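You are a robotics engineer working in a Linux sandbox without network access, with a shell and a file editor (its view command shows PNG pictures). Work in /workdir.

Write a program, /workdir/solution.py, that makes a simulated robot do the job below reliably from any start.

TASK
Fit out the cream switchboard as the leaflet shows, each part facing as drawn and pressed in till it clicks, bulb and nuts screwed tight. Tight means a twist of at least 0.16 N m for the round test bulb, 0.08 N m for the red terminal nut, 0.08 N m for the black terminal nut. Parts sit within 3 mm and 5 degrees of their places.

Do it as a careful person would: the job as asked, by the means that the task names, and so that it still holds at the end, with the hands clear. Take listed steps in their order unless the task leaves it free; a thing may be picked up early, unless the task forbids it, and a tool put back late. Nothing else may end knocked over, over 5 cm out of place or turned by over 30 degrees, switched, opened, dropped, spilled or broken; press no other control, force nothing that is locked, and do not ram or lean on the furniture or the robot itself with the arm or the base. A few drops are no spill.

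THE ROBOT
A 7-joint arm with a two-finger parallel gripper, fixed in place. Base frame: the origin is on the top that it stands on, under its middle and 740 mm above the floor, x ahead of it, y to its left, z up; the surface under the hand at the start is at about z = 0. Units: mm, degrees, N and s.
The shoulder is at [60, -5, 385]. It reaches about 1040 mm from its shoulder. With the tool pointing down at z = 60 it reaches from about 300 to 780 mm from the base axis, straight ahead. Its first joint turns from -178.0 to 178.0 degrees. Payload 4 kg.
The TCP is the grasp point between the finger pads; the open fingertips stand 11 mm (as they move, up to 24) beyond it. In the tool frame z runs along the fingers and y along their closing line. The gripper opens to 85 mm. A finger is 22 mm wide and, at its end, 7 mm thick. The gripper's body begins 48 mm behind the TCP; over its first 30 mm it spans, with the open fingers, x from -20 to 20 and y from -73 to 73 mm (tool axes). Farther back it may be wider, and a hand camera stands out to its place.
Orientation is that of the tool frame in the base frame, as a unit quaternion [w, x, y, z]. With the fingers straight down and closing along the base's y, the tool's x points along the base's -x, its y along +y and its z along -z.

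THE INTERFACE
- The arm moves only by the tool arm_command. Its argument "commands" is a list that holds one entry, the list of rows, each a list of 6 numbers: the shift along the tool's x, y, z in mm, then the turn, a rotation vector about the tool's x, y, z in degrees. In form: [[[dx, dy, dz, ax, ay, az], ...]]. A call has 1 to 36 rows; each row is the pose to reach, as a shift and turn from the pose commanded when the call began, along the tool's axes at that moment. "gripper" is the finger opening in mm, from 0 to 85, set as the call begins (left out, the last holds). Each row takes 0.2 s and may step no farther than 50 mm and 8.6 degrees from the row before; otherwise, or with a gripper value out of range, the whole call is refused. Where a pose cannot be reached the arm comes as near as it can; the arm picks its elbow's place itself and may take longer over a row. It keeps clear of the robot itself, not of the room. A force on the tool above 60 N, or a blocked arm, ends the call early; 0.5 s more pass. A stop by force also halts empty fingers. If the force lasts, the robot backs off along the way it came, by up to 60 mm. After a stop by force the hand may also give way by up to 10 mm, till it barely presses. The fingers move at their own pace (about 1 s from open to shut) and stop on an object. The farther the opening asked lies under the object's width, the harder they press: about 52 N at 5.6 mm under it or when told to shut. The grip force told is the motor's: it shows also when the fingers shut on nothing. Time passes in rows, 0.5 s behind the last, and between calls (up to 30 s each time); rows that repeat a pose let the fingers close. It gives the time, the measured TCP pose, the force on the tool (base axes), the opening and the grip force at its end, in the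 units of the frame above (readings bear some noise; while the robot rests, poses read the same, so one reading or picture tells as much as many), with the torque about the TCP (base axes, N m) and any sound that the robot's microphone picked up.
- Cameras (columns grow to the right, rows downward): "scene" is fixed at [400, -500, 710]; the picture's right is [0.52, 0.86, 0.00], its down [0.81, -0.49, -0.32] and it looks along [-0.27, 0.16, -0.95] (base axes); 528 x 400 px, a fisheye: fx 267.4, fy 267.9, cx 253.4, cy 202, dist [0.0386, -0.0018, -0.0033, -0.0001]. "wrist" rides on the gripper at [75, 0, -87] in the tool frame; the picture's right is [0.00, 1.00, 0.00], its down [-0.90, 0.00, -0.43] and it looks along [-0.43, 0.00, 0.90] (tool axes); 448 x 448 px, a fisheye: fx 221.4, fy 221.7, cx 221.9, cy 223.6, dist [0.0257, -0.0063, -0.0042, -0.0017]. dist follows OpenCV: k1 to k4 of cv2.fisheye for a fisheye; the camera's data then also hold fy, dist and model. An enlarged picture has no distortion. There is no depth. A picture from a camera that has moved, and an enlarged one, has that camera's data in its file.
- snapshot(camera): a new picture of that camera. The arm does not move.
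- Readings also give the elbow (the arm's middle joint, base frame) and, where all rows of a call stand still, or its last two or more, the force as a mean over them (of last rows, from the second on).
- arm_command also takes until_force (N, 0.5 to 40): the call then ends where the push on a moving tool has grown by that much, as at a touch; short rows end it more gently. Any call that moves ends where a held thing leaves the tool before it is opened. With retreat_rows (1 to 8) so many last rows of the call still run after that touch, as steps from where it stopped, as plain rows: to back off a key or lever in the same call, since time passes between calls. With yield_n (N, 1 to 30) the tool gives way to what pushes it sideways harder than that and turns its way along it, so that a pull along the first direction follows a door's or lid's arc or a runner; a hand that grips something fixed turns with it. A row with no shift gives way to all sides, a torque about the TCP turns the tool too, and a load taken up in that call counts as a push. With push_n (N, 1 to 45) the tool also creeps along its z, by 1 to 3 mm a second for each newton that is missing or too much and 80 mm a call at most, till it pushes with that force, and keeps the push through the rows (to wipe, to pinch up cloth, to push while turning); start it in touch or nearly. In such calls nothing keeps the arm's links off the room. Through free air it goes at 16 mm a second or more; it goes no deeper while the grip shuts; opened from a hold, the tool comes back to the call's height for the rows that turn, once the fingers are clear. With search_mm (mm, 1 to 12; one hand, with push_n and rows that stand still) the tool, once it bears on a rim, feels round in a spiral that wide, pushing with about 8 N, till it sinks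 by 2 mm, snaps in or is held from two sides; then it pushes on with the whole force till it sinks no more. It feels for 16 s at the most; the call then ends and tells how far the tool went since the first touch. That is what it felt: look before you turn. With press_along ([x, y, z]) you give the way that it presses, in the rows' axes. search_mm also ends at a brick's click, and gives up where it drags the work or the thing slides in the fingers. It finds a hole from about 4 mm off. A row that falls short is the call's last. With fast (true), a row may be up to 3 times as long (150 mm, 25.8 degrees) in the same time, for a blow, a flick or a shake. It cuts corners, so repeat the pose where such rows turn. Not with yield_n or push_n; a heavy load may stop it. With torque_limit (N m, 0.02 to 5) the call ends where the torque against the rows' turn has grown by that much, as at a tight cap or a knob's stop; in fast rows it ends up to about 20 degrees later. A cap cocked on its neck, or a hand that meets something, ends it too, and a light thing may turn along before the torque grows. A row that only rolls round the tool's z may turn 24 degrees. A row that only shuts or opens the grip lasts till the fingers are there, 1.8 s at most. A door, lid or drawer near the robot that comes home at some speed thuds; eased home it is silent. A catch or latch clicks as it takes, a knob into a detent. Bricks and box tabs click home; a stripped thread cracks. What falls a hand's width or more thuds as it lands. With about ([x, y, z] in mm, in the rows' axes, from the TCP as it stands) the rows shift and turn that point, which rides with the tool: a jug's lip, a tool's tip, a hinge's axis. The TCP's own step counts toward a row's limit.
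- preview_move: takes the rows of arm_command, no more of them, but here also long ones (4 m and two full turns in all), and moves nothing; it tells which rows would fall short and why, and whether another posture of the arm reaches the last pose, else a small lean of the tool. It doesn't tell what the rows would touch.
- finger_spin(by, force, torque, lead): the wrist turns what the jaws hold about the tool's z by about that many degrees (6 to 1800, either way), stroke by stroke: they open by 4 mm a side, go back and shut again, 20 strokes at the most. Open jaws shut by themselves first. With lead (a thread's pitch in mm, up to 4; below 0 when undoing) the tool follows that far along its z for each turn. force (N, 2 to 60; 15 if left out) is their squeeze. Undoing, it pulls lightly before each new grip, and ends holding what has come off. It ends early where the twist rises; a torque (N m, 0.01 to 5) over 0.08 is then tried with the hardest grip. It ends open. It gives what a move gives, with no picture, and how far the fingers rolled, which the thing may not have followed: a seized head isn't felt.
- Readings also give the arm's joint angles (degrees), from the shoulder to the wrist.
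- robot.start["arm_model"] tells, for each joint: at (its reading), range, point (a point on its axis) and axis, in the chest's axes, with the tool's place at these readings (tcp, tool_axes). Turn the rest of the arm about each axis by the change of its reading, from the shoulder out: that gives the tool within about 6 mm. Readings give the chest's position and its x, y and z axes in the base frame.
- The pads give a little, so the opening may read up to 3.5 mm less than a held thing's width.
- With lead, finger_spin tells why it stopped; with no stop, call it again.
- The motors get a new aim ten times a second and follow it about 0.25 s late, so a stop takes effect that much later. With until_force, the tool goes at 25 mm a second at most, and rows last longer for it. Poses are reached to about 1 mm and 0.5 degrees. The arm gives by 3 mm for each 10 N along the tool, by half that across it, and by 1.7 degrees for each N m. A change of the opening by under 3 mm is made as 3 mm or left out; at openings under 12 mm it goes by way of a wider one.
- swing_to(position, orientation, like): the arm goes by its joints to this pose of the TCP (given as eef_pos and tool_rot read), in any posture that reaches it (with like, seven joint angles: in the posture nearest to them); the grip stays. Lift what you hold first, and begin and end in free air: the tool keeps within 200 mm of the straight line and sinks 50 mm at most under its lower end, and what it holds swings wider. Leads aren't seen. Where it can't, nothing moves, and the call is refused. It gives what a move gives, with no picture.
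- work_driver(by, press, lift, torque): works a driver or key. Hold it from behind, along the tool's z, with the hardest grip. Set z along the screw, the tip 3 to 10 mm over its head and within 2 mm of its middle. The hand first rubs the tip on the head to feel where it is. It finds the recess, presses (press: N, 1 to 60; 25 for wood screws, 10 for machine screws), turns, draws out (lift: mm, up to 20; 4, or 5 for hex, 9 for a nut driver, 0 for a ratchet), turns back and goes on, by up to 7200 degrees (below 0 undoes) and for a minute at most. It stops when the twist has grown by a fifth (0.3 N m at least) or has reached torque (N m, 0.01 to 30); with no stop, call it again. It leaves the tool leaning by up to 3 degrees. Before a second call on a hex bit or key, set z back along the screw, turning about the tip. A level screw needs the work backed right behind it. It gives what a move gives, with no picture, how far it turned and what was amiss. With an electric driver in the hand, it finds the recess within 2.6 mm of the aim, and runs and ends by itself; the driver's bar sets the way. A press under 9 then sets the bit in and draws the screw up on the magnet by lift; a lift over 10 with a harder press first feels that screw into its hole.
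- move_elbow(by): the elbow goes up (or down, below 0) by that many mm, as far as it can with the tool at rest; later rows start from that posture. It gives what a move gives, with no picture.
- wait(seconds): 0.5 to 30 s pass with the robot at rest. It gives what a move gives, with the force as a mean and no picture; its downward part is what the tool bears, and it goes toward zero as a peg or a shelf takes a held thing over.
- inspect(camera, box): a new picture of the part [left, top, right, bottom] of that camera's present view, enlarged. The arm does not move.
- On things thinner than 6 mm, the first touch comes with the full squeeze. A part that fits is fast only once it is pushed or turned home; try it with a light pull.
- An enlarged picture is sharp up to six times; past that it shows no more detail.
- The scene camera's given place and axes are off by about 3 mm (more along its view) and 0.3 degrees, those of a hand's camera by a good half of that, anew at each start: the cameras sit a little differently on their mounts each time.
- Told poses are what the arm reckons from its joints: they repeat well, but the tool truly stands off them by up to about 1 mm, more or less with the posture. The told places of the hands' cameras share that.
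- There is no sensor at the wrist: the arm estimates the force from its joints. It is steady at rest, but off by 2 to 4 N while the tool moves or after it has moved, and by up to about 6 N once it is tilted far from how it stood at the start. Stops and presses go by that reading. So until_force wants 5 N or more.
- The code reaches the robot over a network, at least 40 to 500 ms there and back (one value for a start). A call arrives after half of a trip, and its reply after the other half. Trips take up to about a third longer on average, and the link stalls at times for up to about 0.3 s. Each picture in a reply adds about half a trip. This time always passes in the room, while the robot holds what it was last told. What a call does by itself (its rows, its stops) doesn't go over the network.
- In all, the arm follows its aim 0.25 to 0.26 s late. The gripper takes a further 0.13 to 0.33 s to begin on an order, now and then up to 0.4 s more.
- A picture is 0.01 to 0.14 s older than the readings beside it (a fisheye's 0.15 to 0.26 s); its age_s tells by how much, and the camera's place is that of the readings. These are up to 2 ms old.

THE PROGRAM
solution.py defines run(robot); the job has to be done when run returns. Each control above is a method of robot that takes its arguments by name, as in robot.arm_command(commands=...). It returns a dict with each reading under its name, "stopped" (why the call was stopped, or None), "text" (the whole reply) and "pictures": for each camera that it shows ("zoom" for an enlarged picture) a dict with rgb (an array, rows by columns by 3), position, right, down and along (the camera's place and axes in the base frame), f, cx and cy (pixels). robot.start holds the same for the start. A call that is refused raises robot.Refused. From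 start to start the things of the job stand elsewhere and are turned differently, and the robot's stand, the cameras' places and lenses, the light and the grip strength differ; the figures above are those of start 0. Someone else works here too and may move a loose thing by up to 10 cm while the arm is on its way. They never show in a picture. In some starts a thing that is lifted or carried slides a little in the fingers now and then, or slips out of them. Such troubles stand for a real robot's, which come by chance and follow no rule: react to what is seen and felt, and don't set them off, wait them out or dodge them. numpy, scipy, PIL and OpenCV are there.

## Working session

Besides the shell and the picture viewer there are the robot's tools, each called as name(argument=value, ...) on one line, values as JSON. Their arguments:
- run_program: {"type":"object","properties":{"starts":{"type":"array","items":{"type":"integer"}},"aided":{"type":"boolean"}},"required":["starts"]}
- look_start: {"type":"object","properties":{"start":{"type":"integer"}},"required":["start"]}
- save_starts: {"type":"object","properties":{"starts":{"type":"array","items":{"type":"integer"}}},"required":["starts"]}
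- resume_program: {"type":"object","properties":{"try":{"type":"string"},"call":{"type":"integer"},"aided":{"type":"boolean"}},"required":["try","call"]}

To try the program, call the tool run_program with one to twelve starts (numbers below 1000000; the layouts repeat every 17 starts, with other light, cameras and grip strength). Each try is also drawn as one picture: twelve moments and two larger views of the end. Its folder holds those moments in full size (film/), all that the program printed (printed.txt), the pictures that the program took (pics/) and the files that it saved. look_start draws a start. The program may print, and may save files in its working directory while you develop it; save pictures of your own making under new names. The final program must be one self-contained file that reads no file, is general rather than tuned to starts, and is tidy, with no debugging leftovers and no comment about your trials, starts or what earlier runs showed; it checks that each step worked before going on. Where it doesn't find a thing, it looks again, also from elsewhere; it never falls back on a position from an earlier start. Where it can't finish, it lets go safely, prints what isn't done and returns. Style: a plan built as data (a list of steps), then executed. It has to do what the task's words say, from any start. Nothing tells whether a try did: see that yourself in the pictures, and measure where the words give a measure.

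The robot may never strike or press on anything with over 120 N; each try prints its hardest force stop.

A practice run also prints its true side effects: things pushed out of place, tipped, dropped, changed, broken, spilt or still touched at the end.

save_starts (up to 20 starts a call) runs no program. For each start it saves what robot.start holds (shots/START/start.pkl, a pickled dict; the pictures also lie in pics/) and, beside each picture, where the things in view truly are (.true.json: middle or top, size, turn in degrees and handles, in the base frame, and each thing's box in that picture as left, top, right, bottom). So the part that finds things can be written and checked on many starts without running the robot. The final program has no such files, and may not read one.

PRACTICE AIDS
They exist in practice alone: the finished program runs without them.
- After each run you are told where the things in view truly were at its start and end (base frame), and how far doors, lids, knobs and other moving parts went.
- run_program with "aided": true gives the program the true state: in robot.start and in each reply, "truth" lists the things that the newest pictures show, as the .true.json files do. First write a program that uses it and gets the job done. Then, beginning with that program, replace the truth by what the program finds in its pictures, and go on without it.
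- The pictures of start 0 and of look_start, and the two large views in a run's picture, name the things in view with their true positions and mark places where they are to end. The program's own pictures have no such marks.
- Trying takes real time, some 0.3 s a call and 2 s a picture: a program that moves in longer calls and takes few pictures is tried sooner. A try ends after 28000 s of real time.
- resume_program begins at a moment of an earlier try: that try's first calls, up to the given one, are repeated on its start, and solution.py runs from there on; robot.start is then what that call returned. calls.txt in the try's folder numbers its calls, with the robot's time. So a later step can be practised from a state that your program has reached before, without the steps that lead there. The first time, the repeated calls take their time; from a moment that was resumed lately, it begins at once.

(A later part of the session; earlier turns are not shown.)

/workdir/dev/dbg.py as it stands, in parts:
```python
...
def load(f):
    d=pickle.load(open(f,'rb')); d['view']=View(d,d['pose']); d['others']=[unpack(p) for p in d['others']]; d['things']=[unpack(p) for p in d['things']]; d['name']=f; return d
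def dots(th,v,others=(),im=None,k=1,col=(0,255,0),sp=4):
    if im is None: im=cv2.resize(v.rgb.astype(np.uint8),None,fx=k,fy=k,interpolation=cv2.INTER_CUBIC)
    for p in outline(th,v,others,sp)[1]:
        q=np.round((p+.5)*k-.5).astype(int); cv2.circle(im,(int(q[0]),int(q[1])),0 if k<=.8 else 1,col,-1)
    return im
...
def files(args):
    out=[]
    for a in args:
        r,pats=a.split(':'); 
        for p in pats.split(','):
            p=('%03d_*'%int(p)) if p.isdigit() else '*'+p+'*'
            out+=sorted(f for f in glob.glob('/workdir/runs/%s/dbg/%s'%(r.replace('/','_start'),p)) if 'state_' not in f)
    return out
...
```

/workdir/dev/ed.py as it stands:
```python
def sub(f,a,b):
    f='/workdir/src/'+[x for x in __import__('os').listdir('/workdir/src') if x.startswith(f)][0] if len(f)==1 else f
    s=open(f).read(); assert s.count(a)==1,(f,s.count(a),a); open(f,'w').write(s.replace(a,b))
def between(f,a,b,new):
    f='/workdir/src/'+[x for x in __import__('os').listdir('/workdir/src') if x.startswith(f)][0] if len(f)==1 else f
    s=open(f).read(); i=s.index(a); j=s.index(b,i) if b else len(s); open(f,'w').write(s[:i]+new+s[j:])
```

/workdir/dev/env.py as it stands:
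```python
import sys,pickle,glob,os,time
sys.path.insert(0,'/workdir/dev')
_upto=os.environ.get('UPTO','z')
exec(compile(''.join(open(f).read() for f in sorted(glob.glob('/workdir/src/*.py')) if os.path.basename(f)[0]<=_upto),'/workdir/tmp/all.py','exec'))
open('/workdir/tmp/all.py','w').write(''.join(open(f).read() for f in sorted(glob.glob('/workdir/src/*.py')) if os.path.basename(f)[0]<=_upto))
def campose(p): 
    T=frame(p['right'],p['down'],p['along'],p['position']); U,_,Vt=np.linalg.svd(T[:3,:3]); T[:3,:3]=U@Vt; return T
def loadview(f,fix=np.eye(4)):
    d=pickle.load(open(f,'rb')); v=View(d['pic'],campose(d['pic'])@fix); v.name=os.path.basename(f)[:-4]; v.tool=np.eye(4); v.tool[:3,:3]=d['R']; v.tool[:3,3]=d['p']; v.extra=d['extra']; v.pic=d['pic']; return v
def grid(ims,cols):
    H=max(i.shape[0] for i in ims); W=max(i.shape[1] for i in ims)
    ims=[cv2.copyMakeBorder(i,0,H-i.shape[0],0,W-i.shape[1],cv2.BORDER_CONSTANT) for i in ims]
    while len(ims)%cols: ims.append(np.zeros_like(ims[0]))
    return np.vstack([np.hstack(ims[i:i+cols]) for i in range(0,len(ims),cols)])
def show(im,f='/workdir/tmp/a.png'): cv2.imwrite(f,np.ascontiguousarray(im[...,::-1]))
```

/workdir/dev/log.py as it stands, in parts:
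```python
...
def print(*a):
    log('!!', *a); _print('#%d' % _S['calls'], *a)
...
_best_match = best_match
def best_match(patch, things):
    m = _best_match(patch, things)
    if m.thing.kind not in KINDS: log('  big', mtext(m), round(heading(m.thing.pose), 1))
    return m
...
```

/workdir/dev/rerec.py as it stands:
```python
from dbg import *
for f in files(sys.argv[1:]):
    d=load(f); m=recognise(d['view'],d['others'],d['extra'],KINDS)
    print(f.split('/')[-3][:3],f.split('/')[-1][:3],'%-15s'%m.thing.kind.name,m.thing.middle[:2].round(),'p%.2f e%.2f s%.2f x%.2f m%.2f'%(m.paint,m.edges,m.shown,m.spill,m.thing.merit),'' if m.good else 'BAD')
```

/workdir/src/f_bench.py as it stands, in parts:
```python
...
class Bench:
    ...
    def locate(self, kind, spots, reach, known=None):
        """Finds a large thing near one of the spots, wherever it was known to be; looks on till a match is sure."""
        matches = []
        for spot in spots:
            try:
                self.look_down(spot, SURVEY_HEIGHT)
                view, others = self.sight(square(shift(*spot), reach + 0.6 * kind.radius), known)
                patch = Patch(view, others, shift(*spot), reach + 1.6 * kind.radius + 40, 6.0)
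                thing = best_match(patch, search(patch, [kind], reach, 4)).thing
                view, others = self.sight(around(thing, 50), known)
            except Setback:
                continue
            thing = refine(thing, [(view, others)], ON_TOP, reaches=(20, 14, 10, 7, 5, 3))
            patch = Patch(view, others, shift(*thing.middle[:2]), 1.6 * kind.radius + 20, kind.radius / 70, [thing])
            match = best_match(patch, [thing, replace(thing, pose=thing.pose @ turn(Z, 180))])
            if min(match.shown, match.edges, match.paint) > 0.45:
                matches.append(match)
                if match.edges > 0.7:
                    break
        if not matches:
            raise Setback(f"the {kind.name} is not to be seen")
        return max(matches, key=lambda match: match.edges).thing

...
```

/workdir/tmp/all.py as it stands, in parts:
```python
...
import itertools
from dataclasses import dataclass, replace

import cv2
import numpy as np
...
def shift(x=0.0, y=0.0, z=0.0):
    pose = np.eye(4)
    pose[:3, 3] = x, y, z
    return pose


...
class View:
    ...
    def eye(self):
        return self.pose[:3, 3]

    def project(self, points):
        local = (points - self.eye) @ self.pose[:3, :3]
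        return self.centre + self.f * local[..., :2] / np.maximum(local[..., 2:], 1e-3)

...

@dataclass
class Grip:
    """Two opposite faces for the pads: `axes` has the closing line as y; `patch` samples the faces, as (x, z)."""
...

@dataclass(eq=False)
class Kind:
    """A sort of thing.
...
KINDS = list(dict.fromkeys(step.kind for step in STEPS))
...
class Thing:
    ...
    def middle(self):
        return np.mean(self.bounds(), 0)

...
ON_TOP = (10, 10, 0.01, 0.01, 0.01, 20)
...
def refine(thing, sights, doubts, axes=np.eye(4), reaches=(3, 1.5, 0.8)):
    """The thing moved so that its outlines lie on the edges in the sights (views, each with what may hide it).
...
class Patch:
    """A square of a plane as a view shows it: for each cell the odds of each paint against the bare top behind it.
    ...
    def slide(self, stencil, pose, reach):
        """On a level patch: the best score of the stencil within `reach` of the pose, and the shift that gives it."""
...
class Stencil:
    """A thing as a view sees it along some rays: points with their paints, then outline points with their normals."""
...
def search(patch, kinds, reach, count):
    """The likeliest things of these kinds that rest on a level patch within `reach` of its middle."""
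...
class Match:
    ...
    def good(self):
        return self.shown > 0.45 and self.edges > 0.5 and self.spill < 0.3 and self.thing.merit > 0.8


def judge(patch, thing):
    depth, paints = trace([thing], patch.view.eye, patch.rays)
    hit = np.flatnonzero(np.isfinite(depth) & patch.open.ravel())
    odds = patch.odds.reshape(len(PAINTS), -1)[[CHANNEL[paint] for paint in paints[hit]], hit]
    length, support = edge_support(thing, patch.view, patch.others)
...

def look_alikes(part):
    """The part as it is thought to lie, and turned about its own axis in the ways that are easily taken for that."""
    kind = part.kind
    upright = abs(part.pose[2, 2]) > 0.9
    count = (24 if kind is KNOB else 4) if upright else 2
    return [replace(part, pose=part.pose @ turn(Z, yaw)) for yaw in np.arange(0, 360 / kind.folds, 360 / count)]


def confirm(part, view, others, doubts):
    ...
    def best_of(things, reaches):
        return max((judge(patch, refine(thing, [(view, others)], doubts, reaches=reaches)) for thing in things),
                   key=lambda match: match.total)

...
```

run_program(starts=[23,11,40,57,74,91,108,125], aided=true)

```text
start 23: the program ran to its end; ended at 198 s after 143 calls; force stops 0; side effects: none; picture: runs/033_start23/film.png
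truly, at the start (base frame, mm): red terminal middle [443.0, 588.0, 10.0], turned 85.0 degrees; black terminal middle [429.0, 182.0, 10.0], turned 24.0 degrees; bulb holder middle [506.0, 505.0, 22.0], turned 20.0 degrees; white socket middle [437.0, -13.0, 15.0], turned 166.0 degrees; black socket middle [186.0, -222.0, 15.0], turned -21.0 degrees; fan regulator middle [312.0, -207.0, 19.0], turned 61.0 degrees; main switch middle [420.0, 289.0, 16.0], turned 152.0 degrees; fuse base middle [117.0, 434.0, 14.0], turned -107.0 degrees; pilot lamp middle [181.0, 508.0, 12.0], turned -27.0 degrees; piano switch middle [185.0, -25.0, 12.0], turned -14.0 degrees; piano switch middle [314.0, 62.0, 12.0], turned -68.0 degrees; piano switch middle [548.0, -72.0, 12.0], turned 104.0 degrees; piano switch middle [424.0, -100.0, 12.0], turned 163.0 degrees; fuse carrier middle [51.0, 524.0, 10.0], turned -81.0 degrees; regulator knob middle [261.0, -9.0, 9.0], turned -41.0 degrees; red terminal nut middle [349.0, -15.0, 10.0], turned -124.0 degrees
truly, at the end (base frame, mm): red terminal middle [443.0, 588.0, 10.0], turned 85.0 degrees; black terminal middle [429.0, 182.0, 10.0], turned 24.0 degrees; bulb holder middle [506.0, 505.0, 22.0], turned 20.0 degrees; white socket middle [437.0, -13.0, 15.0], turned 166.0 degrees; black socket middle [186.0, -222.0, 15.0], turned -21.0 degrees; fan regulator middle [312.0, -207.0, 19.0], turned 61.0 degrees; main switch middle [420.0, 289.0, 16.0], turned 152.0 degrees; fuse base middle [117.0, 434.0, 14.0], turned -107.0 degrees; pilot lamp middle [181.0, 508.0, 12.0], turned -27.0 degrees; piano switch middle [185.0, -25.0, 12.0], turned -14.0 degrees; piano switch middle [314.0, 62.0, 12.0], turned -68.0 degrees; piano switch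 middle [548.0, -72.0, 12.0], turned 104.0 degrees; piano switch middle [424.0, -100.0, 12.0], turned 163.0 degrees; fuse carrier middle [51.0, 524.0, 10.0], turned -81.0 degrees; regulator knob middle [261.0, -9.0, 9.0], turned -41.0 degrees; red terminal nut middle [349.0, -15.0, 10.0], turned -124.0 degrees
#143 census: missing ['black terminal'] extra ['black nut']

start 11: the program ran to its end; ended at 187 s after 141 calls; force stops 0; side effects: none; picture: runs/033_start11/film.png
truly, at the start (base frame, mm): red terminal middle [306.0, -245.0, 10.0], turned 51.0 degrees; black terminal middle [338.0, 64.0, 10.0], turned 74.0 degrees; bulb holder middle [406.0, -24.0, 22.0], turned 126.0 degrees; white socket middle [-76.0, -490.0, 15.0], turned 88.0 degrees; black socket middle [72.0, -449.0, 15.0], turned -11.0 degrees; fan regulator middle [-126.0, -332.0, 19.0], turned 115.0 degrees; main switch middle [163.0, 87.0, 16.0], turned -120.0 degrees; fuse base middle [330.0, 151.0, 14.0], turned -49.0 degrees; pilot lamp middle [688.0, 96.0, 12.0], turned -65.0 degrees; piano switch middle [-31.0, -295.0, 12.0], turned 123.0 degrees; piano switch middle [182.0, -398.0, 12.0], turned 160.0 degrees; piano switch middle [-14.0, -425.0, 12.0], turned -26.0 degrees; piano switch middle [42.0, -333.0, 12.0], turned -33.0 degrees; fuse carrier middle [465.0, 47.0, 10.0], turned -102.0 degrees; regulator knob middle [143.0, -592.0, 9.0], turned 49.0 degrees; red terminal nut middle [300.0, -305.0, 10.0], turned 68.0 degrees
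truly, at the end (base frame, mm): red terminal middle [306.0, -245.0, 10.0], turned 51.0 degrees; black terminal middle [338.0, 64.0, 10.0], turned 74.0 degrees; bulb holder middle [406.0, -24.0, 22.0], turned 126.0 degrees; white socket middle [-76.0, -490.0, 15.0], turned 88.0 degrees; black socket middle [72.0, -449.0, 15.0], turned -11.0 degrees; fan regulator middle [-126.0, -332.0, 19.0], turned 115.0 degrees; main switch middle [163.0, 87.0, 16.0], turned -120.0 degrees; fuse base middle [330.0, 151.0, 14.0], turned -49.0 degrees; pilot lamp middle [688.0, 96.0, 12.0], turned -65.0 degrees; piano switch middle [-31.0, -295.0, 12.0], turned 123.0 degrees; piano switch middle [182.0, -398.0, 12.0], turned 160.0 degrees; piano switch middle [-14.0, -425.0, 12.0], turned -26.0 degrees; piano switch middle [42.0, -333.0, 12.0], turned -33.0 degrees; fuse carrier middle [465.0, 47.0, 10.0], turned -102.0 degrees; regulator knob middle [143.0, -592.0, 9.0], turned 49.0 degrees; red terminal nut middle [300.0, -305.0, 10.0], turned 68.0 degrees

start 40: the program ran to its end; ended at 218 s after 151 calls; force stops 0; side effects: none; picture: runs/033_start40/film.png
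truly, at the start (base frame, mm): red terminal middle [443.0, 588.0, 10.0], turned 85.0 degrees; black terminal middle [429.0, 182.0, 10.0], turned 24.0 degrees; bulb holder middle [506.0, 506.0, 22.0], turned 20.0 degrees; white socket middle [437.0, -13.0, 15.0], turned 166.0 degrees; black socket middle [186.0, -222.0, 15.0], turned -21.0 degrees; fan regulator middle [312.0, -207.0, 19.0], turned 61.0 degrees; main switch middle [420.0, 290.0, 16.0], turned 152.0 degrees; fuse base middle [117.0, 434.0, 14.0], turned -107.0 degrees; pilot lamp middle [180.0, 508.0, 12.0], turned -27.0 degrees; piano switch middle [185.0, -25.0, 12.0], turned -14.0 degrees; piano switch middle [314.0, 62.0, 12.0], turned -68.0 degrees; piano switch middle [548.0, -72.0, 12.0], turned 104.0 degrees; piano switch middle [424.0, -100.0, 12.0], turned 163.0 degrees; fuse carrier middle [51.0, 524.0, 10.0], turned -81.0 degrees; regulator knob middle [261.0, -9.0, 9.0], turned -40.0 degrees; red terminal nut middle [349.0, -15.0, 10.0], turned -124.0 degrees
truly, at the end (base frame, mm): red terminal middle [443.0, 588.0, 10.0], turned 85.0 degrees; black terminal middle [429.0, 182.0, 10.0], turned 24.0 degrees; bulb holder middle [506.0, 506.0, 22.0], turned 20.0 degrees; white socket middle [437.0, -13.0, 15.0], turned 166.0 degrees; black socket middle [186.0, -222.0, 15.0], turned -21.0 degrees; fan regulator middle [312.0, -207.0, 19.0], turned 61.0 degrees; main switch middle [420.0, 290.0, 16.0], turned 152.0 degrees; fuse base middle [117.0, 434.0, 14.0], turned -107.0 degrees; pilot lamp middle [180.0, 508.0, 12.0], turned -27.0 degrees; piano switch middle [185.0, -25.0, 12.0], turned -14.0 degrees; piano switch middle [314.0, 62.0, 12.0], turned -68.0 degrees; piano switch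 middle [548.0, -72.0, 12.0], turned 104.0 degrees; piano switch middle [424.0, -100.0, 12.0], turned 163.0 degrees; fuse carrier middle [51.0, 524.0, 10.0], turned -81.0 degrees; regulator knob middle [261.0, -9.0, 9.0], turned -40.0 degrees; red terminal nut middle [349.0, -15.0, 10.0], turned -124.0 degrees

start 57: the program ran to its end; ended at 201 s after 150 calls; force stops 0; side effects: none; picture: runs/033_start57/film.png
truly, at the start (base frame, mm): red terminal middle [443.0, 588.0, 10.0], turned 85.0 degrees; black terminal middle [429.0, 182.0, 10.0], turned 24.0 degrees; bulb holder middle [506.0, 505.0, 22.0], turned 20.0 degrees; white socket middle [437.0, -13.0, 15.0], turned 166.0 degrees; black socket middle [186.0, -222.0, 15.0], turned -21.0 degrees; fan regulator middle [312.0, -207.0, 19.0], turned 61.0 degrees; main switch middle [420.0, 289.0, 16.0], turned 152.0 degrees; fuse base middle [117.0, 434.0, 14.0], turned -107.0 degrees; pilot lamp middle [181.0, 508.0, 12.0], turned -27.0 degrees; piano switch middle [185.0, -25.0, 12.0], turned -14.0 degrees; piano switch middle [314.0, 62.0, 12.0], turned -68.0 degrees; piano switch middle [548.0, -72.0, 12.0], turned 104.0 degrees; piano switch middle [424.0, -100.0, 12.0], turned 163.0 degrees; fuse carrier middle [51.0, 524.0, 10.0], turned -81.0 degrees; regulator knob middle [261.0, -9.0, 9.0], turned -41.0 degrees; red terminal nut middle [349.0, -15.0, 10.0], turned -124.0 degrees
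truly, at the end (base frame, mm): red terminal middle [443.0, 588.0, 10.0], turned 85.0 degrees; black terminal middle [429.0, 182.0, 10.0], turned 24.0 degrees; bulb holder middle [506.0, 505.0, 22.0], turned 20.0 degrees; white socket middle [437.0, -13.0, 15.0], turned 166.0 degrees; black socket middle [186.0, -222.0, 15.0], turned -21.0 degrees; fan regulator middle [312.0, -207.0, 19.0], turned 61.0 degrees; main switch middle [420.0, 289.0, 16.0], turned 152.0 degrees; fuse base middle [117.0, 434.0, 14.0], turned -107.0 degrees; pilot lamp middle [181.0, 508.0, 12.0], turned -27.0 degrees; piano switch middle [185.0, -25.0, 12.0], turned -14.0 degrees; piano switch middle [314.0, 62.0, 12.0], turned -68.0 degrees; piano switch middle [548.0, -72.0, 12.0], turned 104.0 degrees; piano switch middle [424.0, -100.0, 12.0], turned 163.0 degrees; fuse carrier middle [51.0, 524.0, 10.0], turned -81.0 degrees; regulator knob middle [261.0, -9.0, 9.0], turned -41.0 degrees; red terminal nut middle [349.0, -15.0, 10.0], turned -124.0 degrees
#150 census: missing ['black terminal'] extra ['black nut']

start 74: the program ran to its end; ended at 209 s after 140 calls; force stops 0; side effects: none; picture: runs/033_start74/film.png
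truly, at the start (base frame, mm): red terminal middle [443.0, 588.0, 10.0], turned 85.0 degrees; black terminal middle [429.0, 182.0, 10.0], turned 24.0 degrees; bulb holder middle [506.0, 505.0, 22.0], turned 20.0 degrees; white socket middle [437.0, -13.0, 15.0], turned 166.0 degrees; black socket middle [186.0, -222.0, 15.0], turned -21.0 degrees; fan regulator middle [312.0, -207.0, 19.0], turned 61.0 degrees; main switch middle [420.0, 289.0, 16.0], turned 152.0 degrees; fuse base middle [117.0, 434.0, 14.0], turned -107.0 degrees; pilot lamp middle [181.0, 508.0, 12.0], turned -27.0 degrees; piano switch middle [185.0, -25.0, 12.0], turned -14.0 degrees; piano switch middle [314.0, 62.0, 12.0], turned -68.0 degrees; piano switch middle [548.0, -72.0, 12.0], turned 104.0 degrees; piano switch middle [424.0, -100.0, 12.0], turned 163.0 degrees; fuse carrier middle [51.0, 524.0, 10.0], turned -81.0 degrees; regulator knob middle [261.0, -9.0, 9.0], turned -41.0 degrees; red terminal nut middle [349.0, -15.0, 10.0], turned -124.0 degrees
truly, at the end (base frame, mm): red terminal middle [443.0, 588.0, 10.0], turned 85.0 degrees; black terminal middle [429.0, 182.0, 10.0], turned 24.0 degrees; bulb holder middle [506.0, 505.0, 22.0], turned 20.0 degrees; white socket middle [437.0, -13.0, 15.0], turned 166.0 degrees; black socket middle [186.0, -222.0, 15.0], turned -21.0 degrees; fan regulator middle [312.0, -207.0, 19.0], turned 61.0 degrees; main switch middle [420.0, 289.0, 16.0], turned 152.0 degrees; fuse base middle [117.0, 434.0, 14.0], turned -107.0 degrees; pilot lamp middle [181.0, 508.0, 12.0], turned -27.0 degrees; piano switch middle [185.0, -25.0, 12.0], turned -14.0 degrees; piano switch middle [314.0, 62.0, 12.0], turned -68.0 degrees; piano switch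 middle [548.0, -72.0, 12.0], turned 104.0 degrees; piano switch middle [424.0, -100.0, 12.0], turned 163.0 degrees; fuse carrier middle [51.0, 524.0, 10.0], turned -81.0 degrees; regulator knob middle [261.0, -9.0, 9.0], turned -41.0 degrees; red terminal nut middle [349.0, -15.0, 10.0], turned -124.0 degrees

start 91: the program ran to its end; ended at 269 s after 152 calls; force stops 0; side effects: none; picture: runs/033_start91/film.png
truly, at the start (base frame, mm): red terminal middle [443.0, 588.0, 10.0], turned 85.0 degrees; black terminal middle [429.0, 182.0, 10.0], turned 24.0 degrees; bulb holder middle [506.0, 505.0, 22.0], turned 20.0 degrees; white socket middle [437.0, -13.0, 15.0], turned 166.0 degrees; black socket middle [186.0, -222.0, 15.0], turned -21.0 degrees; fan regulator middle [312.0, -207.0, 19.0], turned 61.0 degrees; main switch middle [420.0, 289.0, 16.0], turned 152.0 degrees; fuse base middle [117.0, 434.0, 14.0], turned -107.0 degrees; pilot lamp middle [181.0, 508.0, 12.0], turned -27.0 degrees; piano switch middle [185.0, -25.0, 12.0], turned -14.0 degrees; piano switch middle [314.0, 62.0, 12.0], turned -68.0 degrees; piano switch middle [548.0, -72.0, 12.0], turned 104.0 degrees; piano switch middle [424.0, -100.0, 12.0], turned 163.0 degrees; fuse carrier middle [51.0, 524.0, 10.0], turned -81.0 degrees; regulator knob middle [261.0, -9.0, 9.0], turned -41.0 degrees; red terminal nut middle [349.0, -15.0, 10.0], turned -124.0 degrees
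truly, at the end (base frame, mm): red terminal middle [443.0, 588.0, 10.0], turned 85.0 degrees; black terminal middle [429.0, 182.0, 10.0], turned 24.0 degrees; bulb holder middle [506.0, 505.0, 22.0], turned 20.0 degrees; white socket middle [437.0, -13.0, 15.0], turned 166.0 degrees; black socket middle [186.0, -222.0, 15.0], turned -21.0 degrees; fan regulator middle [312.0, -207.0, 19.0], turned 61.0 degrees; main switch middle [420.0, 289.0, 16.0], turned 152.0 degrees; fuse base middle [117.0, 434.0, 14.0], turned -107.0 degrees; pilot lamp middle [181.0, 508.0, 12.0], turned -27.0 degrees; piano switch middle [185.0, -25.0, 12.0], turned -14.0 degrees; piano switch middle [314.0, 62.0, 12.0], turned -68.0 degrees; piano switch middle [548.0, -72.0, 12.0], turned 104.0 degrees; piano switch middle [424.0, -100.0, 12.0], turned 163.0 degrees; fuse carrier middle [51.0, 524.0, 10.0], turned -81.0 degrees; regulator knob middle [261.0, -9.0, 9.0], turned -41.0 degrees; red terminal nut middle [349.0, -15.0, 10.0], turned -124.0 degrees

start 108: the program ran to its end; ended at 235 s after 152 calls; force stops 0; side effects: none; picture: runs/033_start108/film.png
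truly, at the start (base frame, mm): red terminal middle [443.0, 588.0, 10.0], turned 85.0 degrees; black terminal middle [429.0, 182.0, 10.0], turned 24.0 degrees; bulb holder middle [506.0, 506.0, 22.0], turned 20.0 degrees; white socket middle [437.0, -13.0, 15.0], turned 166.0 degrees; black socket middle [186.0, -222.0, 15.0], turned -21.0 degrees; fan regulator middle [312.0, -207.0, 19.0], turned 61.0 degrees; main switch middle [420.0, 290.0, 16.0], turned 152.0 degrees; fuse base middle [117.0, 434.0, 14.0], turned -107.0 degrees; pilot lamp middle [180.0, 508.0, 12.0], turned -27.0 degrees; piano switch middle [185.0, -25.0, 12.0], turned -14.0 degrees; piano switch middle [314.0, 62.0, 12.0], turned -68.0 degrees; piano switch middle [548.0, -72.0, 12.0], turned 104.0 degrees; piano switch middle [424.0, -100.0, 12.0], turned 163.0 degrees; fuse carrier middle [51.0, 524.0, 10.0], turned -81.0 degrees; regulator knob middle [261.0, -9.0, 9.0], turned -40.0 degrees; red terminal nut middle [349.0, -15.0, 10.0], turned -124.0 degrees
truly, at the end (base frame, mm): red terminal middle [443.0, 588.0, 10.0], turned 85.0 degrees; black terminal middle [429.0, 182.0, 10.0], turned 24.0 degrees; bulb holder middle [506.0, 506.0, 22.0], turned 20.0 degrees; white socket middle [437.0, -13.0, 15.0], turned 166.0 degrees; black socket middle [186.0, -222.0, 15.0], turned -21.0 degrees; fan regulator middle [312.0, -207.0, 19.0], turned 61.0 degrees; main switch middle [420.0, 290.0, 16.0], turned 152.0 degrees; fuse base middle [117.0, 434.0, 14.0], turned -107.0 degrees; pilot lamp middle [180.0, 508.0, 12.0], turned -27.0 degrees; piano switch middle [185.0, -25.0, 12.0], turned -14.0 degrees; piano switch middle [314.0, 62.0, 12.0], turned -68.0 degrees; piano switch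 middle [548.0, -72.0, 12.0], turned 104.0 degrees; piano switch middle [424.0, -100.0, 12.0], turned 163.0 degrees; fuse carrier middle [51.0, 524.0, 10.0], turned -81.0 degrees; regulator knob middle [261.0, -9.0, 9.0], turned -40.0 degrees; red terminal nut middle [349.0, -15.0, 10.0], turned -124.0 degrees

start 125: the program ran to its end; ended at 228 s after 152 calls; force stops 0; side effects: none; picture: runs/033_start125/film.png
truly, at the start (base frame, mm): red terminal middle [443.0, 588.0, 10.0], turned 85.0 degrees; black terminal middle [429.0, 182.0, 10.0], turned 24.0 degrees; bulb holder middle [506.0, 506.0, 22.0], turned 20.0 degrees; white socket middle [437.0, -13.0, 15.0], turned 166.0 degrees; black socket middle [186.0, -222.0, 15.0], turned -21.0 degrees; fan regulator middle [312.0, -207.0, 19.0], turned 61.0 degrees; main switch middle [420.0, 290.0, 16.0], turned 152.0 degrees; fuse base middle [117.0, 434.0, 14.0], turned -107.0 degrees; pilot lamp middle [180.0, 508.0, 12.0], turned -27.0 degrees; piano switch middle [185.0, -25.0, 12.0], turned -14.0 degrees; piano switch middle [314.0, 62.0, 12.0], turned -68.0 degrees; piano switch middle [548.0, -72.0, 12.0], turned 104.0 degrees; piano switch middle [424.0, -100.0, 12.0], turned 163.0 degrees; fuse carrier middle [51.0, 524.0, 10.0], turned -81.0 degrees; regulator knob middle [261.0, -9.0, 9.0], turned -40.0 degrees; red terminal nut middle [349.0, -15.0, 10.0], turned -124.0 degrees
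truly, at the end (base frame, mm): red terminal middle [443.0, 588.0, 10.0], turned 85.0 degrees; black terminal middle [429.0, 182.0, 10.0], turned 24.0 degrees; bulb holder middle [506.0, 506.0, 22.0], turned 20.0 degrees; white socket middle [437.0, -13.0, 15.0], turned 166.0 degrees; black socket middle [186.0, -222.0, 15.0], turned -21.0 degrees; fan regulator middle [312.0, -207.0, 19.0], turned 61.0 degrees; main switch middle [420.0, 290.0, 16.0], turned 152.0 degrees; fuse base middle [117.0, 434.0, 14.0], turned -107.0 degrees; pilot lamp middle [180.0, 508.0, 12.0], turned -27.0 degrees; piano switch middle [185.0, -25.0, 12.0], turned -14.0 degrees; piano switch middle [314.0, 62.0, 12.0], turned -68.0 degrees; piano switch middle [548.0, -72.0, 12.0], turned 104.0 degrees; piano switch middle [424.0, -100.0, 12.0], turned 163.0 degrees; fuse carrier middle [51.0, 524.0, 10.0], turned -81.0 degrees; regulator knob middle [261.0, -9.0, 9.0], turned -40.0 degrees; red terminal nut middle [349.0, -15.0, 10.0], turned -124.0 degrees
#152 census: missing ['black terminal'] extra []
```

```bash
cd /workdir/dev; export OMP_NUM_THREADS=1 OPENBLAS_NUM_THREADS=1; for s in 23 40 57 74 91 108 125; do grep -E "_rec " ../runs/033_start$s/log.txt | grep -E "\[4[23][0-9]\.[0-9 ]+ 1[789][0-9]" | sed "s/^/$s /" | cut -c1-130; done; grep -h " big " ../runs/033_start{23,11,125}/log.txt | cut -c1-120
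```

```text
23    136 #98 dbg/035_rec black nut r2 [434.1 182.7   9. ] p0.47 e0.67 s1.00 x0.09 ok
40    154 #107 dbg/036_rec black terminal r2 [429.1 181.9  10. ] p0.70 e0.71 s1.00 x0.00 ok
57    144 #107 dbg/036_rec black nut r2 [434.8 183.1   9. ] p0.47 e0.68 s1.00 x0.07 ok
74    150 #99 dbg/036_rec black terminal r2 [427.9 184.9  10. ] p0.69 e0.73 s1.00 x0.00 ok
91    187 #107 dbg/036_rec black terminal r2 [429.1 181.7  10. ] p0.71 e0.74 s1.00 x0.00 ok
108    167 #108 dbg/036_rec black terminal r2 [430.  182.4  10. ] p0.70 e0.70 s1.00 x0.00 ok
125    165 #109 dbg/036_rec black nut r2 [429.5 180.4   9. ] p0.53 e0.48 s1.00 x0.22 BAD
     8 #6   big switchboard r0 [267.7 251.2  22.5] p0.84 e0.99 s1.00 x0.62 BAD -90.1
     8 #7   big switchboard r0 [268.  251.   22.5] p0.80 e0.99 s0.84 x0.55 BAD -90.1
    14 #11   big leaflet r0 [589.2 234.2 130.7] p0.79 e0.74 s0.60 x0.35 BAD -88.8
    14 #12   big leaflet r0 [590.4 235.8 130.7] p0.78 e0.88 s0.59 x0.59 BAD -89.3
    83 #53   big rack r0 [383.9 564.9  11.3] p0.81 e0.97 s1.00 x0.35 BAD -90.1
    83 #54   big rack r0 [384.1 565.   11.3] p0.82 e0.96 s1.00 x0.17 ok -90.1
     8 #6   big switchboard r0 [ 225.8 -151.5   22.5] p0.82 e0.97 s1.00 x0.35 BAD -135.0
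     8 #7   big switchboard r0 [ 225.6 -151.5   22.5] p0.84 e0.98 s1.00 x0.29 ok -135.0
    15 #12   big leaflet r0 [ 390.6 -431.2  130.7] p0.76 e0.61 s0.64 x0.30 ok -131.1
    15 #13   big leaflet r0 [ 393.4 -433.6  130.7] p0.75 e0.84 s0.60 x0.58 BAD -132.3
    80 #52   big rack r0 [530.8 -14.7  11.5] p0.80 e0.96 s1.00 x0.39 BAD -135.0
    80 #53   big rack r0 [530.6 -14.6  11.5] p0.82 e0.96 s1.00 x0.02 ok -135.0
     8 #6   big switchboard r0 [273.4 249.9  22.5] p0.83 e0.98 s1.00 x0.53 BAD -90.1
     8 #7   big switchboard r0 [273.5 249.9  22.5] p0.79 e0.95 s0.83 x0.40 BAD -90.1
    15 #11   big leaflet r0 [591.8 232.  130.7] p0.77 e0.67 s0.61 x0.25 ok -87.8
    15 #12   big leaflet r0 [592.  231.7 130.7] p0.76 e0.66 s0.61 x0.38 BAD -87.8
    20 #15   big leaflet r0 [541.3 304.9 130.7] p0.19 e0.34 s0.82 x0.64 BAD 136.4
    20 #16   big leaflet r0 [557.5 303.1 130.7] p0.24 e0.32 s0.79 x0.66 BAD 135.7
    26 #20   big leaflet r0 [552.  133.9 130.7] p0.12 e0.33 s0.74 x0.54 BAD 32.9
    26 #21   big leaflet r0 [565.8 127.1 130.7] p0.20 e0.37 s0.73 x0.60 BAD 32.7
   102 #63   big rack r0 [384.9 560.2  11.2] p0.75 e0.74 s1.00 x0.29 ok 89.9
   102 #64   big rack r0 [385.  565.1  11.2] p0.82 e0.95 s1.00 x0.20 ok -90.1
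```

```bash
cd /workdir/dev; export OMP_NUM_THREADS=1 OPENBLAS_NUM_THREADS=1; python3 dbg.py 4 0.8 033/23:35 033/40:36 033/57:36 033/125:36
```

```text
(no output)
```

View /workdir/tmp/a.png

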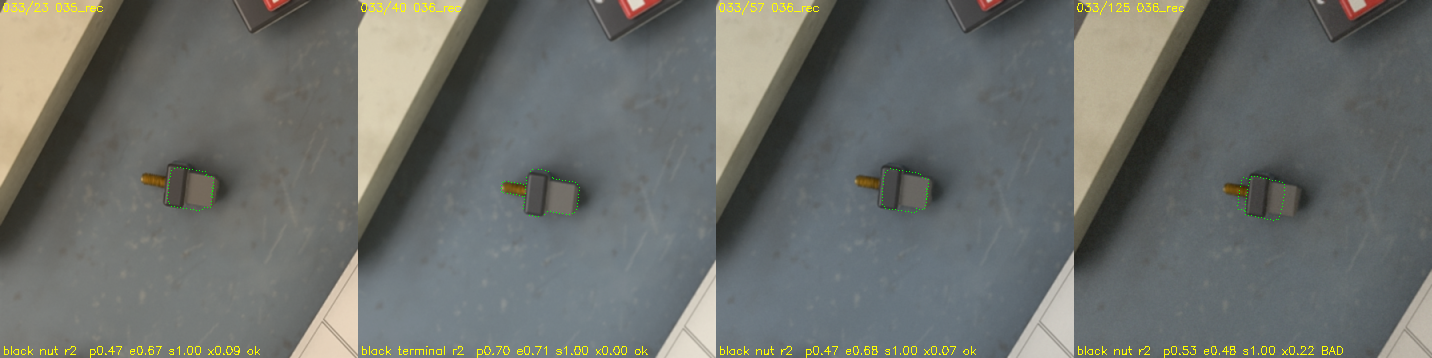

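```bash
cd /workdir/dev; export OMP_NUM_THREADS=1 OPENBLAS_NUM_THREADS=1; python3 - <<'EOF'
from dbg import *
np.set_printoptions(suppress=True)
for f in files(['033/23:35','033/125:36']):
    d=load(f); view,others,spot=d['view'],d['others'],d['extra']; print(spot)
    rough = search(Patch(view, others, shift(*spot), 76, 2.0), KINDS, 26, 16)
    patch = Patch(view, others, shift(*spot), 70, 1.0)
    for t in rough:
        m=best_match(patch,[t]); print('%-16s'%t.kind.name,t.middle.round(),'->',m.thing.middle.round(),t.pose[:3,2].round(1),'tot %.0f p%.2f e%.2f x%.2f'%(m.total,m.paint,m.edges,m.spill))
EOF
```

```text
[430.69563299 182.48784426   0.        ]
black terminal   [429. 182.  10.] -> [429. 181.  10.] [-0.9 -0.5  0. ] tot 394 p0.68 e0.49 x0.00
black terminal   [434. 186.  18.] -> [433. 184.  18.] [ 0.  0. -1.] tot 246 p0.53 e0.45 x0.09
pilot lamp       [433. 188.  27.] -> [434. 188.  27.] [-0.9 -0.3  0. ] tot 34 p0.09 e0.39 x0.05
red terminal     [429. 182.  10.] -> [429. 181.  10.] [-0.9 -0.5  0. ] tot 151 p0.23 e0.49 x0.00
red terminal     [434. 186.  18.] -> [438. 187.  18.] [ 0.  0. -1.] tot 74 p0.15 e0.45 x0.17
black terminal   [433. 186.  18.] -> [434. 184.  18.] [0. 0. 1.] tot 206 p0.39 e0.48 x0.09
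black nut        [433. 184.   9.] -> [430. 182.   9.] [ 0.5 -0.9  0. ] tot 163 p0.40 e0.47 x0.21
black nut        [435. 182.   9.] -> [433. 182.   9.] [-0.5  0.9  0. ] tot 133 p0.42 e0.40 x0.17
black terminal   [438. 186.  10.] -> [438. 185.  10.] [0.9 0.5 0. ] tot 103 p0.26 e0.39 x0.07
black nut        [433. 184.   9.] -> [434. 183.   9.] [-0.9 -0.5  0. ] tot 288 p0.47 e0.67 x0.09
black nut        [431. 182.   9.] -> [431. 182.   9.] [0.7 0.7 0. ] tot 197 p0.52 e0.45 x0.17
pilot lamp       [436. 192.  27.] -> [436. 191.  27.] [0.8 0.6 0. ] tot -67 p-0.03 e0.39 x0.05
piano switch     [436. 188.  27.] -> [436. 189.  27.] [-0.9 -0.4  0. ] tot -47 p-0.09 e0.49 x0.05
black terminal   [438. 184.  10.] -> [437. 182.  10.] [ 1. -0.  0.] tot 70 p0.22 e0.38 x0.07
black nut        [435. 184.  10.] -> [432. 184.  10.] [0. 0. 1.] tot 159 p0.62 e0.36 x0.26
pilot lamp       [436. 188.  27.] -> [439. 185.  27.] [ 1. -0.  0.] tot -173 p-0.05 e0.29 x0.05
[429.17776422 182.13481193   0.        ]
black terminal   [429. 182.  10.] -> [430. 182.  10.] [-0.9 -0.5  0. ] tot 385 p0.65 e0.50 x0.00
black terminal   [437. 188.  18.] -> [434. 184.  18.] [ 0.  0. -1.] tot 219 p0.48 e0.44 x0.09
pilot lamp       [433. 189.  27.] -> [434. 189.  27.] [-0.9 -0.3  0. ] tot -3 p0.06 e0.38 x0.05
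red terminal     [429. 182.  10.] -> [430. 182.  10.] [-0.9 -0.5  0. ] tot 148 p0.22 e0.50 x0.00
black terminal   [433. 186.  18.] -> [434. 186.  18.] [0. 0. 1.] tot 188 p0.38 e0.47 x0.09
black nut        [435. 186.   9.] -> [431. 183.   9.] [ 0.5 -0.9  0. ] tot 156 p0.39 e0.46 x0.21
red terminal     [437. 188.  18.] -> [439. 188.  18.] [ 0.  0. -1.] tot 15 p0.12 e0.40 x0.16
black nut        [435. 182.   9.] -> [433. 182.   9.] [-0.5  0.9  0. ] tot 147 p0.43 e0.42 x0.19
black nut        [431. 182.   9.] -> [431. 182.   9.] [0.7 0.7 0. ] tot 190 p0.51 e0.44 x0.17
black nut        [437. 184.   9.] -> [435. 183.   9.] [-0.9 -0.5  0. ] tot 281 p0.46 e0.66 x0.09
black terminal   [439. 186.  10.] -> [439. 184.  10.] [0.9 0.5 0. ] tot 59 p0.20 e0.38 x0.08
black terminal   [437. 184.  10.] -> [438. 183.  10.] [ 1. -0.  0.] tot 81 p0.20 e0.40 x0.06
pilot lamp       [436. 191.  27.] -> [437. 192.  27.] [0.6 0.8 0. ] tot -120 p-0.02 e0.32 x0.05
black nut        [435. 184.  10.] -> [432. 183.  10.] [0. 0. 1.] tot 194 p0.63 e0.43 x0.26
piano switch     [437. 189.  27.] -> [437. 189.  27.] [-0.9 -0.4  0. ] tot -57 p-0.11 e0.50 x0.05
piano switch     [437. 188.  27.] -> [435. 187.  27.] [-0.8 -0.7  0. ] tot -72 p-0.04 e0.39 x0.05
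```

```bash
cd /workdir/dev; export OMP_NUM_THREADS=1 OPENBLAS_NUM_THREADS=1; python3 - <<'EOF'
from dbg import *
np.set_printoptions(suppress=True)
ims=[]
for f in files(['033/23:35','033/125:36']):
    d=load(f); view,others,spot=d['view'],d['others'],d['extra']
    rough = search(Patch(view, others, shift(*spot), 76, 2.0), KINDS, 26, 16)
    patch = Patch(view, others, shift(*spot), 70, 1.0)
    m=best_match(patch,rough[:1]); first=m.thing
    def crop(t):
        im=dots(t,view,others,None,3); c=(view.project(t.middle)*3).astype(int); return im[c[1]-170:c[1]+170,c[0]-200:c[0]+200]
    ims.append(crop(first))
    patch = Patch(view, others, shift(*first.middle[:2], spot[2]), first.kind.radius + 24, 1.0, [first])
    for t in [first]+search(patch, [first.kind], 8, 10):
        m=best_match(patch,[t]); print('%-16s'%t.kind.name,t.middle.round(),'->',m.thing.middle.round(1),t.pose[:3,2].round(2),m.thing.pose[:3,2].round(2),'tot %.0f p%.2f e%.2f x%.2f'%(m.total,m.paint,m.edges,m.spill))
    m=best_match(patch,[first]+search(patch, [first.kind], 8, 10)); ims.append(crop(m.thing)); print()
show(grid(ims,4))
EOF
```

```text
black terminal   [429. 181.  10.] -> [428.3 181.7  10. ] [-0.88 -0.47 -0.  ] [-0.92 -0.4   0.  ] tot 581 p0.73 e0.73 x0.00
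black terminal   [428. 182.  10.] -> [428.3 181.7  10. ] [-0.91 -0.4   0.  ] [-0.92 -0.4   0.  ] tot 581 p0.73 e0.73 x0.00
black terminal   [433. 186.  18.] -> [432.9 185.   18. ] [ 0.  0. -1.] [ 0.  0. -1.] tot 232 p0.53 e0.43 x0.09
black terminal   [433. 186.  18.] -> [433.1 185.9  18. ] [0. 0. 1.] [0. 0. 1.] tot 165 p0.39 e0.41 x0.08
black terminal   [436. 187.  10.] -> [435.9 186.3  10. ] [0.65 0.76 0.  ] [ 0.65  0.76 -0.  ] tot 87 p0.26 e0.37 x0.08
black terminal   [437. 187.  10.] -> [437.5 185.6  10. ] [0.82 0.57 0.  ] [ 0.83  0.55 -0.  ] tot 82 p0.26 e0.36 x0.07
black terminal   [437. 187.  10.] -> [437.4 184.9  10. ] [0.94 0.35 0.  ] [0.94 0.35 0.  ] tot 110 p0.23 e0.42 x0.05

black terminal   [430. 182.  10.] -> [428.9 182.1  10. ] [-0.88 -0.47  0.  ] [-0.92 -0.4   0.  ] tot 543 p0.69 e0.71 x0.00
black terminal   [430. 183.  10.] -> [429.8 182.5  10. ] [-0.91 -0.4   0.  ] [-0.92 -0.4  -0.  ] tot 520 p0.69 e0.67 x0.00
black terminal   [434. 186.  18.] -> [433.6 185.4  18. ] [ 0.  0. -1.] [ 0. -0. -1.] tot 216 p0.49 e0.43 x0.08
black terminal   [435. 186.  18.] -> [433.6 185.   18. ] [0. 0. 1.] [-0.  0.  1.] tot 171 p0.38 e0.43 x0.10
black terminal   [437. 189.  18.] -> [435.4 184.3  18. ] [ 0.  0. -1.] [-0. -0. -1.] tot 128 p0.46 e0.34 x0.09
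black terminal   [437. 188.  10.] -> [437.6 187.1  10. ] [0.74 0.67 0.  ] [ 0.75  0.66 -0.  ] tot 84 p0.26 e0.37 x0.07
black terminal   [437. 184.  10.] -> [438.  182.5  10. ] [ 1.   -0.03  0.  ] [1.   0.01 0.  ] tot 100 p0.21 e0.42 x0.06
black terminal   [430. 189.  10.] -> [429.7 189.   10. ] [-0.89  0.46  0.  ] [-0.9   0.43 -0.  ] tot 7 p0.21 e0.30 x0.13
```

View /workdir/tmp/a.png

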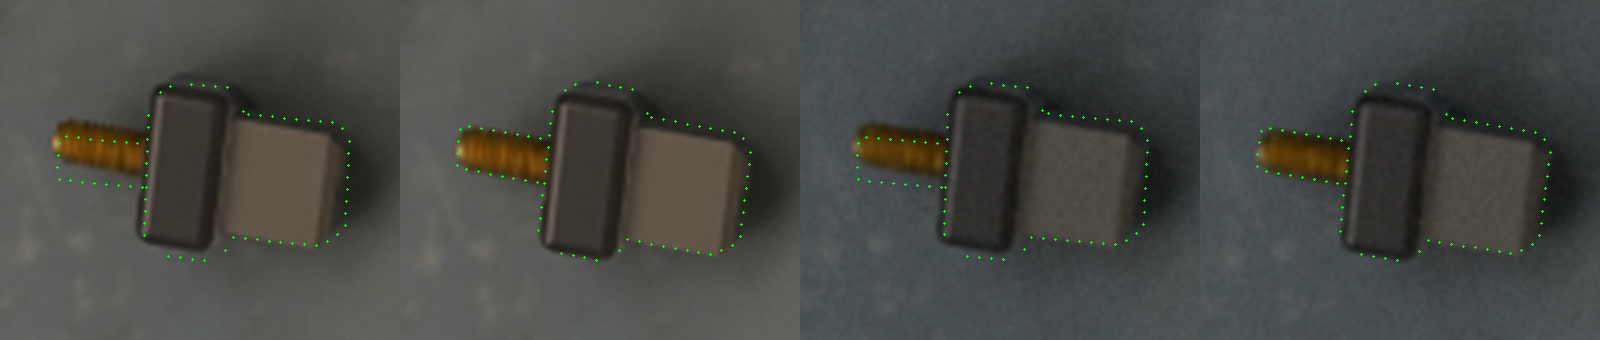

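```bash
cd /workdir/dev; export OMP_NUM_THREADS=1 OPENBLAS_NUM_THREADS=1; python3 - <<'EOF'
from ed import *
sub('c','''@dataclass
class Match:''','''@dataclass(eq=False)
class Match:''')
sub('c','''self.thing.merit > 0.8

''','''self.thing.merit > 0.8

    @property
    def worth(self):
        return self.total * (1 if self.good else 0.5)

''')
between('c','def best_match(','def look_alikes(','''def settle(patch, thing):
    """The match of a thing on a level patch, once it is slid into place and laid on the edges."""
    way = patch.slide(Stencil(thing, patch.view, patch.rays, patch.cell), np.eye(4), 6 * patch.cell)[1]
    reaches = patch.cell * np.array([2, 1.3, 0.8])
    return judge(patch, refine(replace(thing, pose=way @ thing.pose), [(patch.view, patch.others)], ON_TOP, reaches=reaches))


def best_match(patch, things):
    return max((settle(patch, thing) for thing in things), key=attrgetter("worth"))


def recognise(view, others, spot, kinds):
    """The part that best explains what rests near the spot."""
    patch = Patch(view, others, shift(*spot), 70, 1.0)
    rough = [settle(patch, thing) for thing in search(Patch(view, others, shift(*spot), 76, 2.0), kinds, 26, 12)]
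    fine = []
    for match in {max(rough, key=attrgetter(measure)) for measure in ("total", "worth")}:
        first = match.thing
        patch = Patch(view, others, shift(*first.middle[:2], spot[2]), first.kind.radius + 24, 1.0, [first])
        fine.append(best_match(patch, [first] + search(patch, [first.kind], 8, 10)))
    return max(fine, key=attrgetter("worth"))


''')
sub('c','''                   key=lambda match: match.total)''','''                   key=attrgetter("total"))''')
sub('a','from dataclasses import dataclass, replace\n','from dataclasses import dataclass, replace\nfrom operator import attrgetter\n')
sub('f','key=lambda match: match.edges','key=attrgetter("edges")')
EOF
python3 rerec.py 033/23:35 033/125:36 033/57:36
grep -E "explored" ../runs/033_start*/log.txt | cut -c1-900 | head -3
(for r in 033/11 032/13 032/16 030/8; do Q=1 python3 dry.py $r; done > ../tmp/d1.txt 2>&1 &) ; (for r in 033/40 032/15 032/9 032/14; do Q=1 python3 dry.py $r; done > ../tmp/d2.txt 2>&1 &) ; sleep 1
```

```text
033 035 black terminal  [428. 182.] p0.73 e0.73 s1.00 x0.00 m1.46 
033 036 black terminal  [429. 182.] p0.69 e0.71 s1.00 x0.00 m1.40 
033 036 black terminal  [429. 182.] p0.70 e0.68 s1.00 x0.00 m1.38 
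../runs/033_start108/log.txt:   226 #152 explored [('black nut', 0, 1.21), ('black socket', 0, 1.66), ('black terminal', 2, 1.4), ('bulb holder', 0, 1.45), ('fan regulator', 0, 1.67), ('fuse base', 0, 1.84), ('fuse carrier', 2, 1.55), ('main switch', 0, 1.59), ('night lamp', 2, 1.71), ('piano switch', 2, 1.51), ('piano switch', 2, 1.69), ('piano switch', 2, 1.71), ('piano switch', 2, 1.71), ('pilot lamp', 2, 1.51), ('red nut', 0, 1.77), ('red terminal', 2, 1.36), ('regulator knob', 0, 1.61), ('test bulb', 2, 1.61), ('white socket', 0, 1.84)] clutter [[613.0, -250.0, 42.0], [625.0, -284.0, 18.0], [654.0, 809.0, 39.0], [593.0, 745.0, 37.0], [600.0, 817.0, 30.0], [664.0, 759.0, 29.0], [636.0, 730.0, 25.0], [575.0, 784.0, 23.0]]
../runs/033_start11/log.txt:   180 #141 explored [('black nut', 0, 1.25), ('black socket', 0, 1.4), ('black terminal', 2, 1.48), ('bulb holder', 0, 1.4), ('fan regulator', 0, 1.83), ('fuse base', 0, 1.79), ('fuse carrier', 2, 1.76), ('main switch', 0, 1.37), ('night lamp', 2, 1.65), ('piano switch', 2, 1.46), ('piano switch', 2, 1.62), ('piano switch', 2, 1.67), ('piano switch', 2, 1.69), ('pilot lamp', 2, 1.38), ('red nut', 0, 1.82), ('red terminal', 2, 1.35), ('regulator knob', 0, 1.65), ('test bulb', 2, 1.67), ('white socket', 0, 1.84)] clutter [[111.0, -752.0, 44.0], [101.0, -789.0, 17.0], [888.0, -41.0, 34.0], [809.0, -11.0, 34.0], [808.0, -62.0, 30.0], [872.0, 7.0, 30.0], [861.0, -76.0, 28.0]]
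../runs/033_start125/log.txt:   219 #152 explored [('black nut', 0, 1.18), ('black socket', 0, 1.61), ('bulb holder', 0, 1.42), ('fan regulator', 0, 1.65), ('fuse base', 0, 1.84), ('fuse carrier', 2, 1.54), ('main switch', 0, 1.58), ('night lamp', 2, 1.69), ('piano switch', 2, 1.46), ('piano switch', 2, 1.67), ('piano switch', 2, 1.67), ('piano switch', 2, 1.71), ('pilot lamp', 2, 1.47), ('red nut', 0, 1.79), ('red terminal', 2, 1.39), ('regulator knob', 0, 1.61), ('test bulb', 2, 1.6), ('white socket', 0, 1.85)] clutter [[613.0, -252.0, 43.0], [430.0, 182.0, 18.0], [652.0, 809.0, 39.0], [591.0, 745.0, 37.0], [599.0, 817.0, 30.0], [663.0, 761.0, 29.0], [636.0, 731.0, 26.0], [574.0, 786.0, 22.0]]
```

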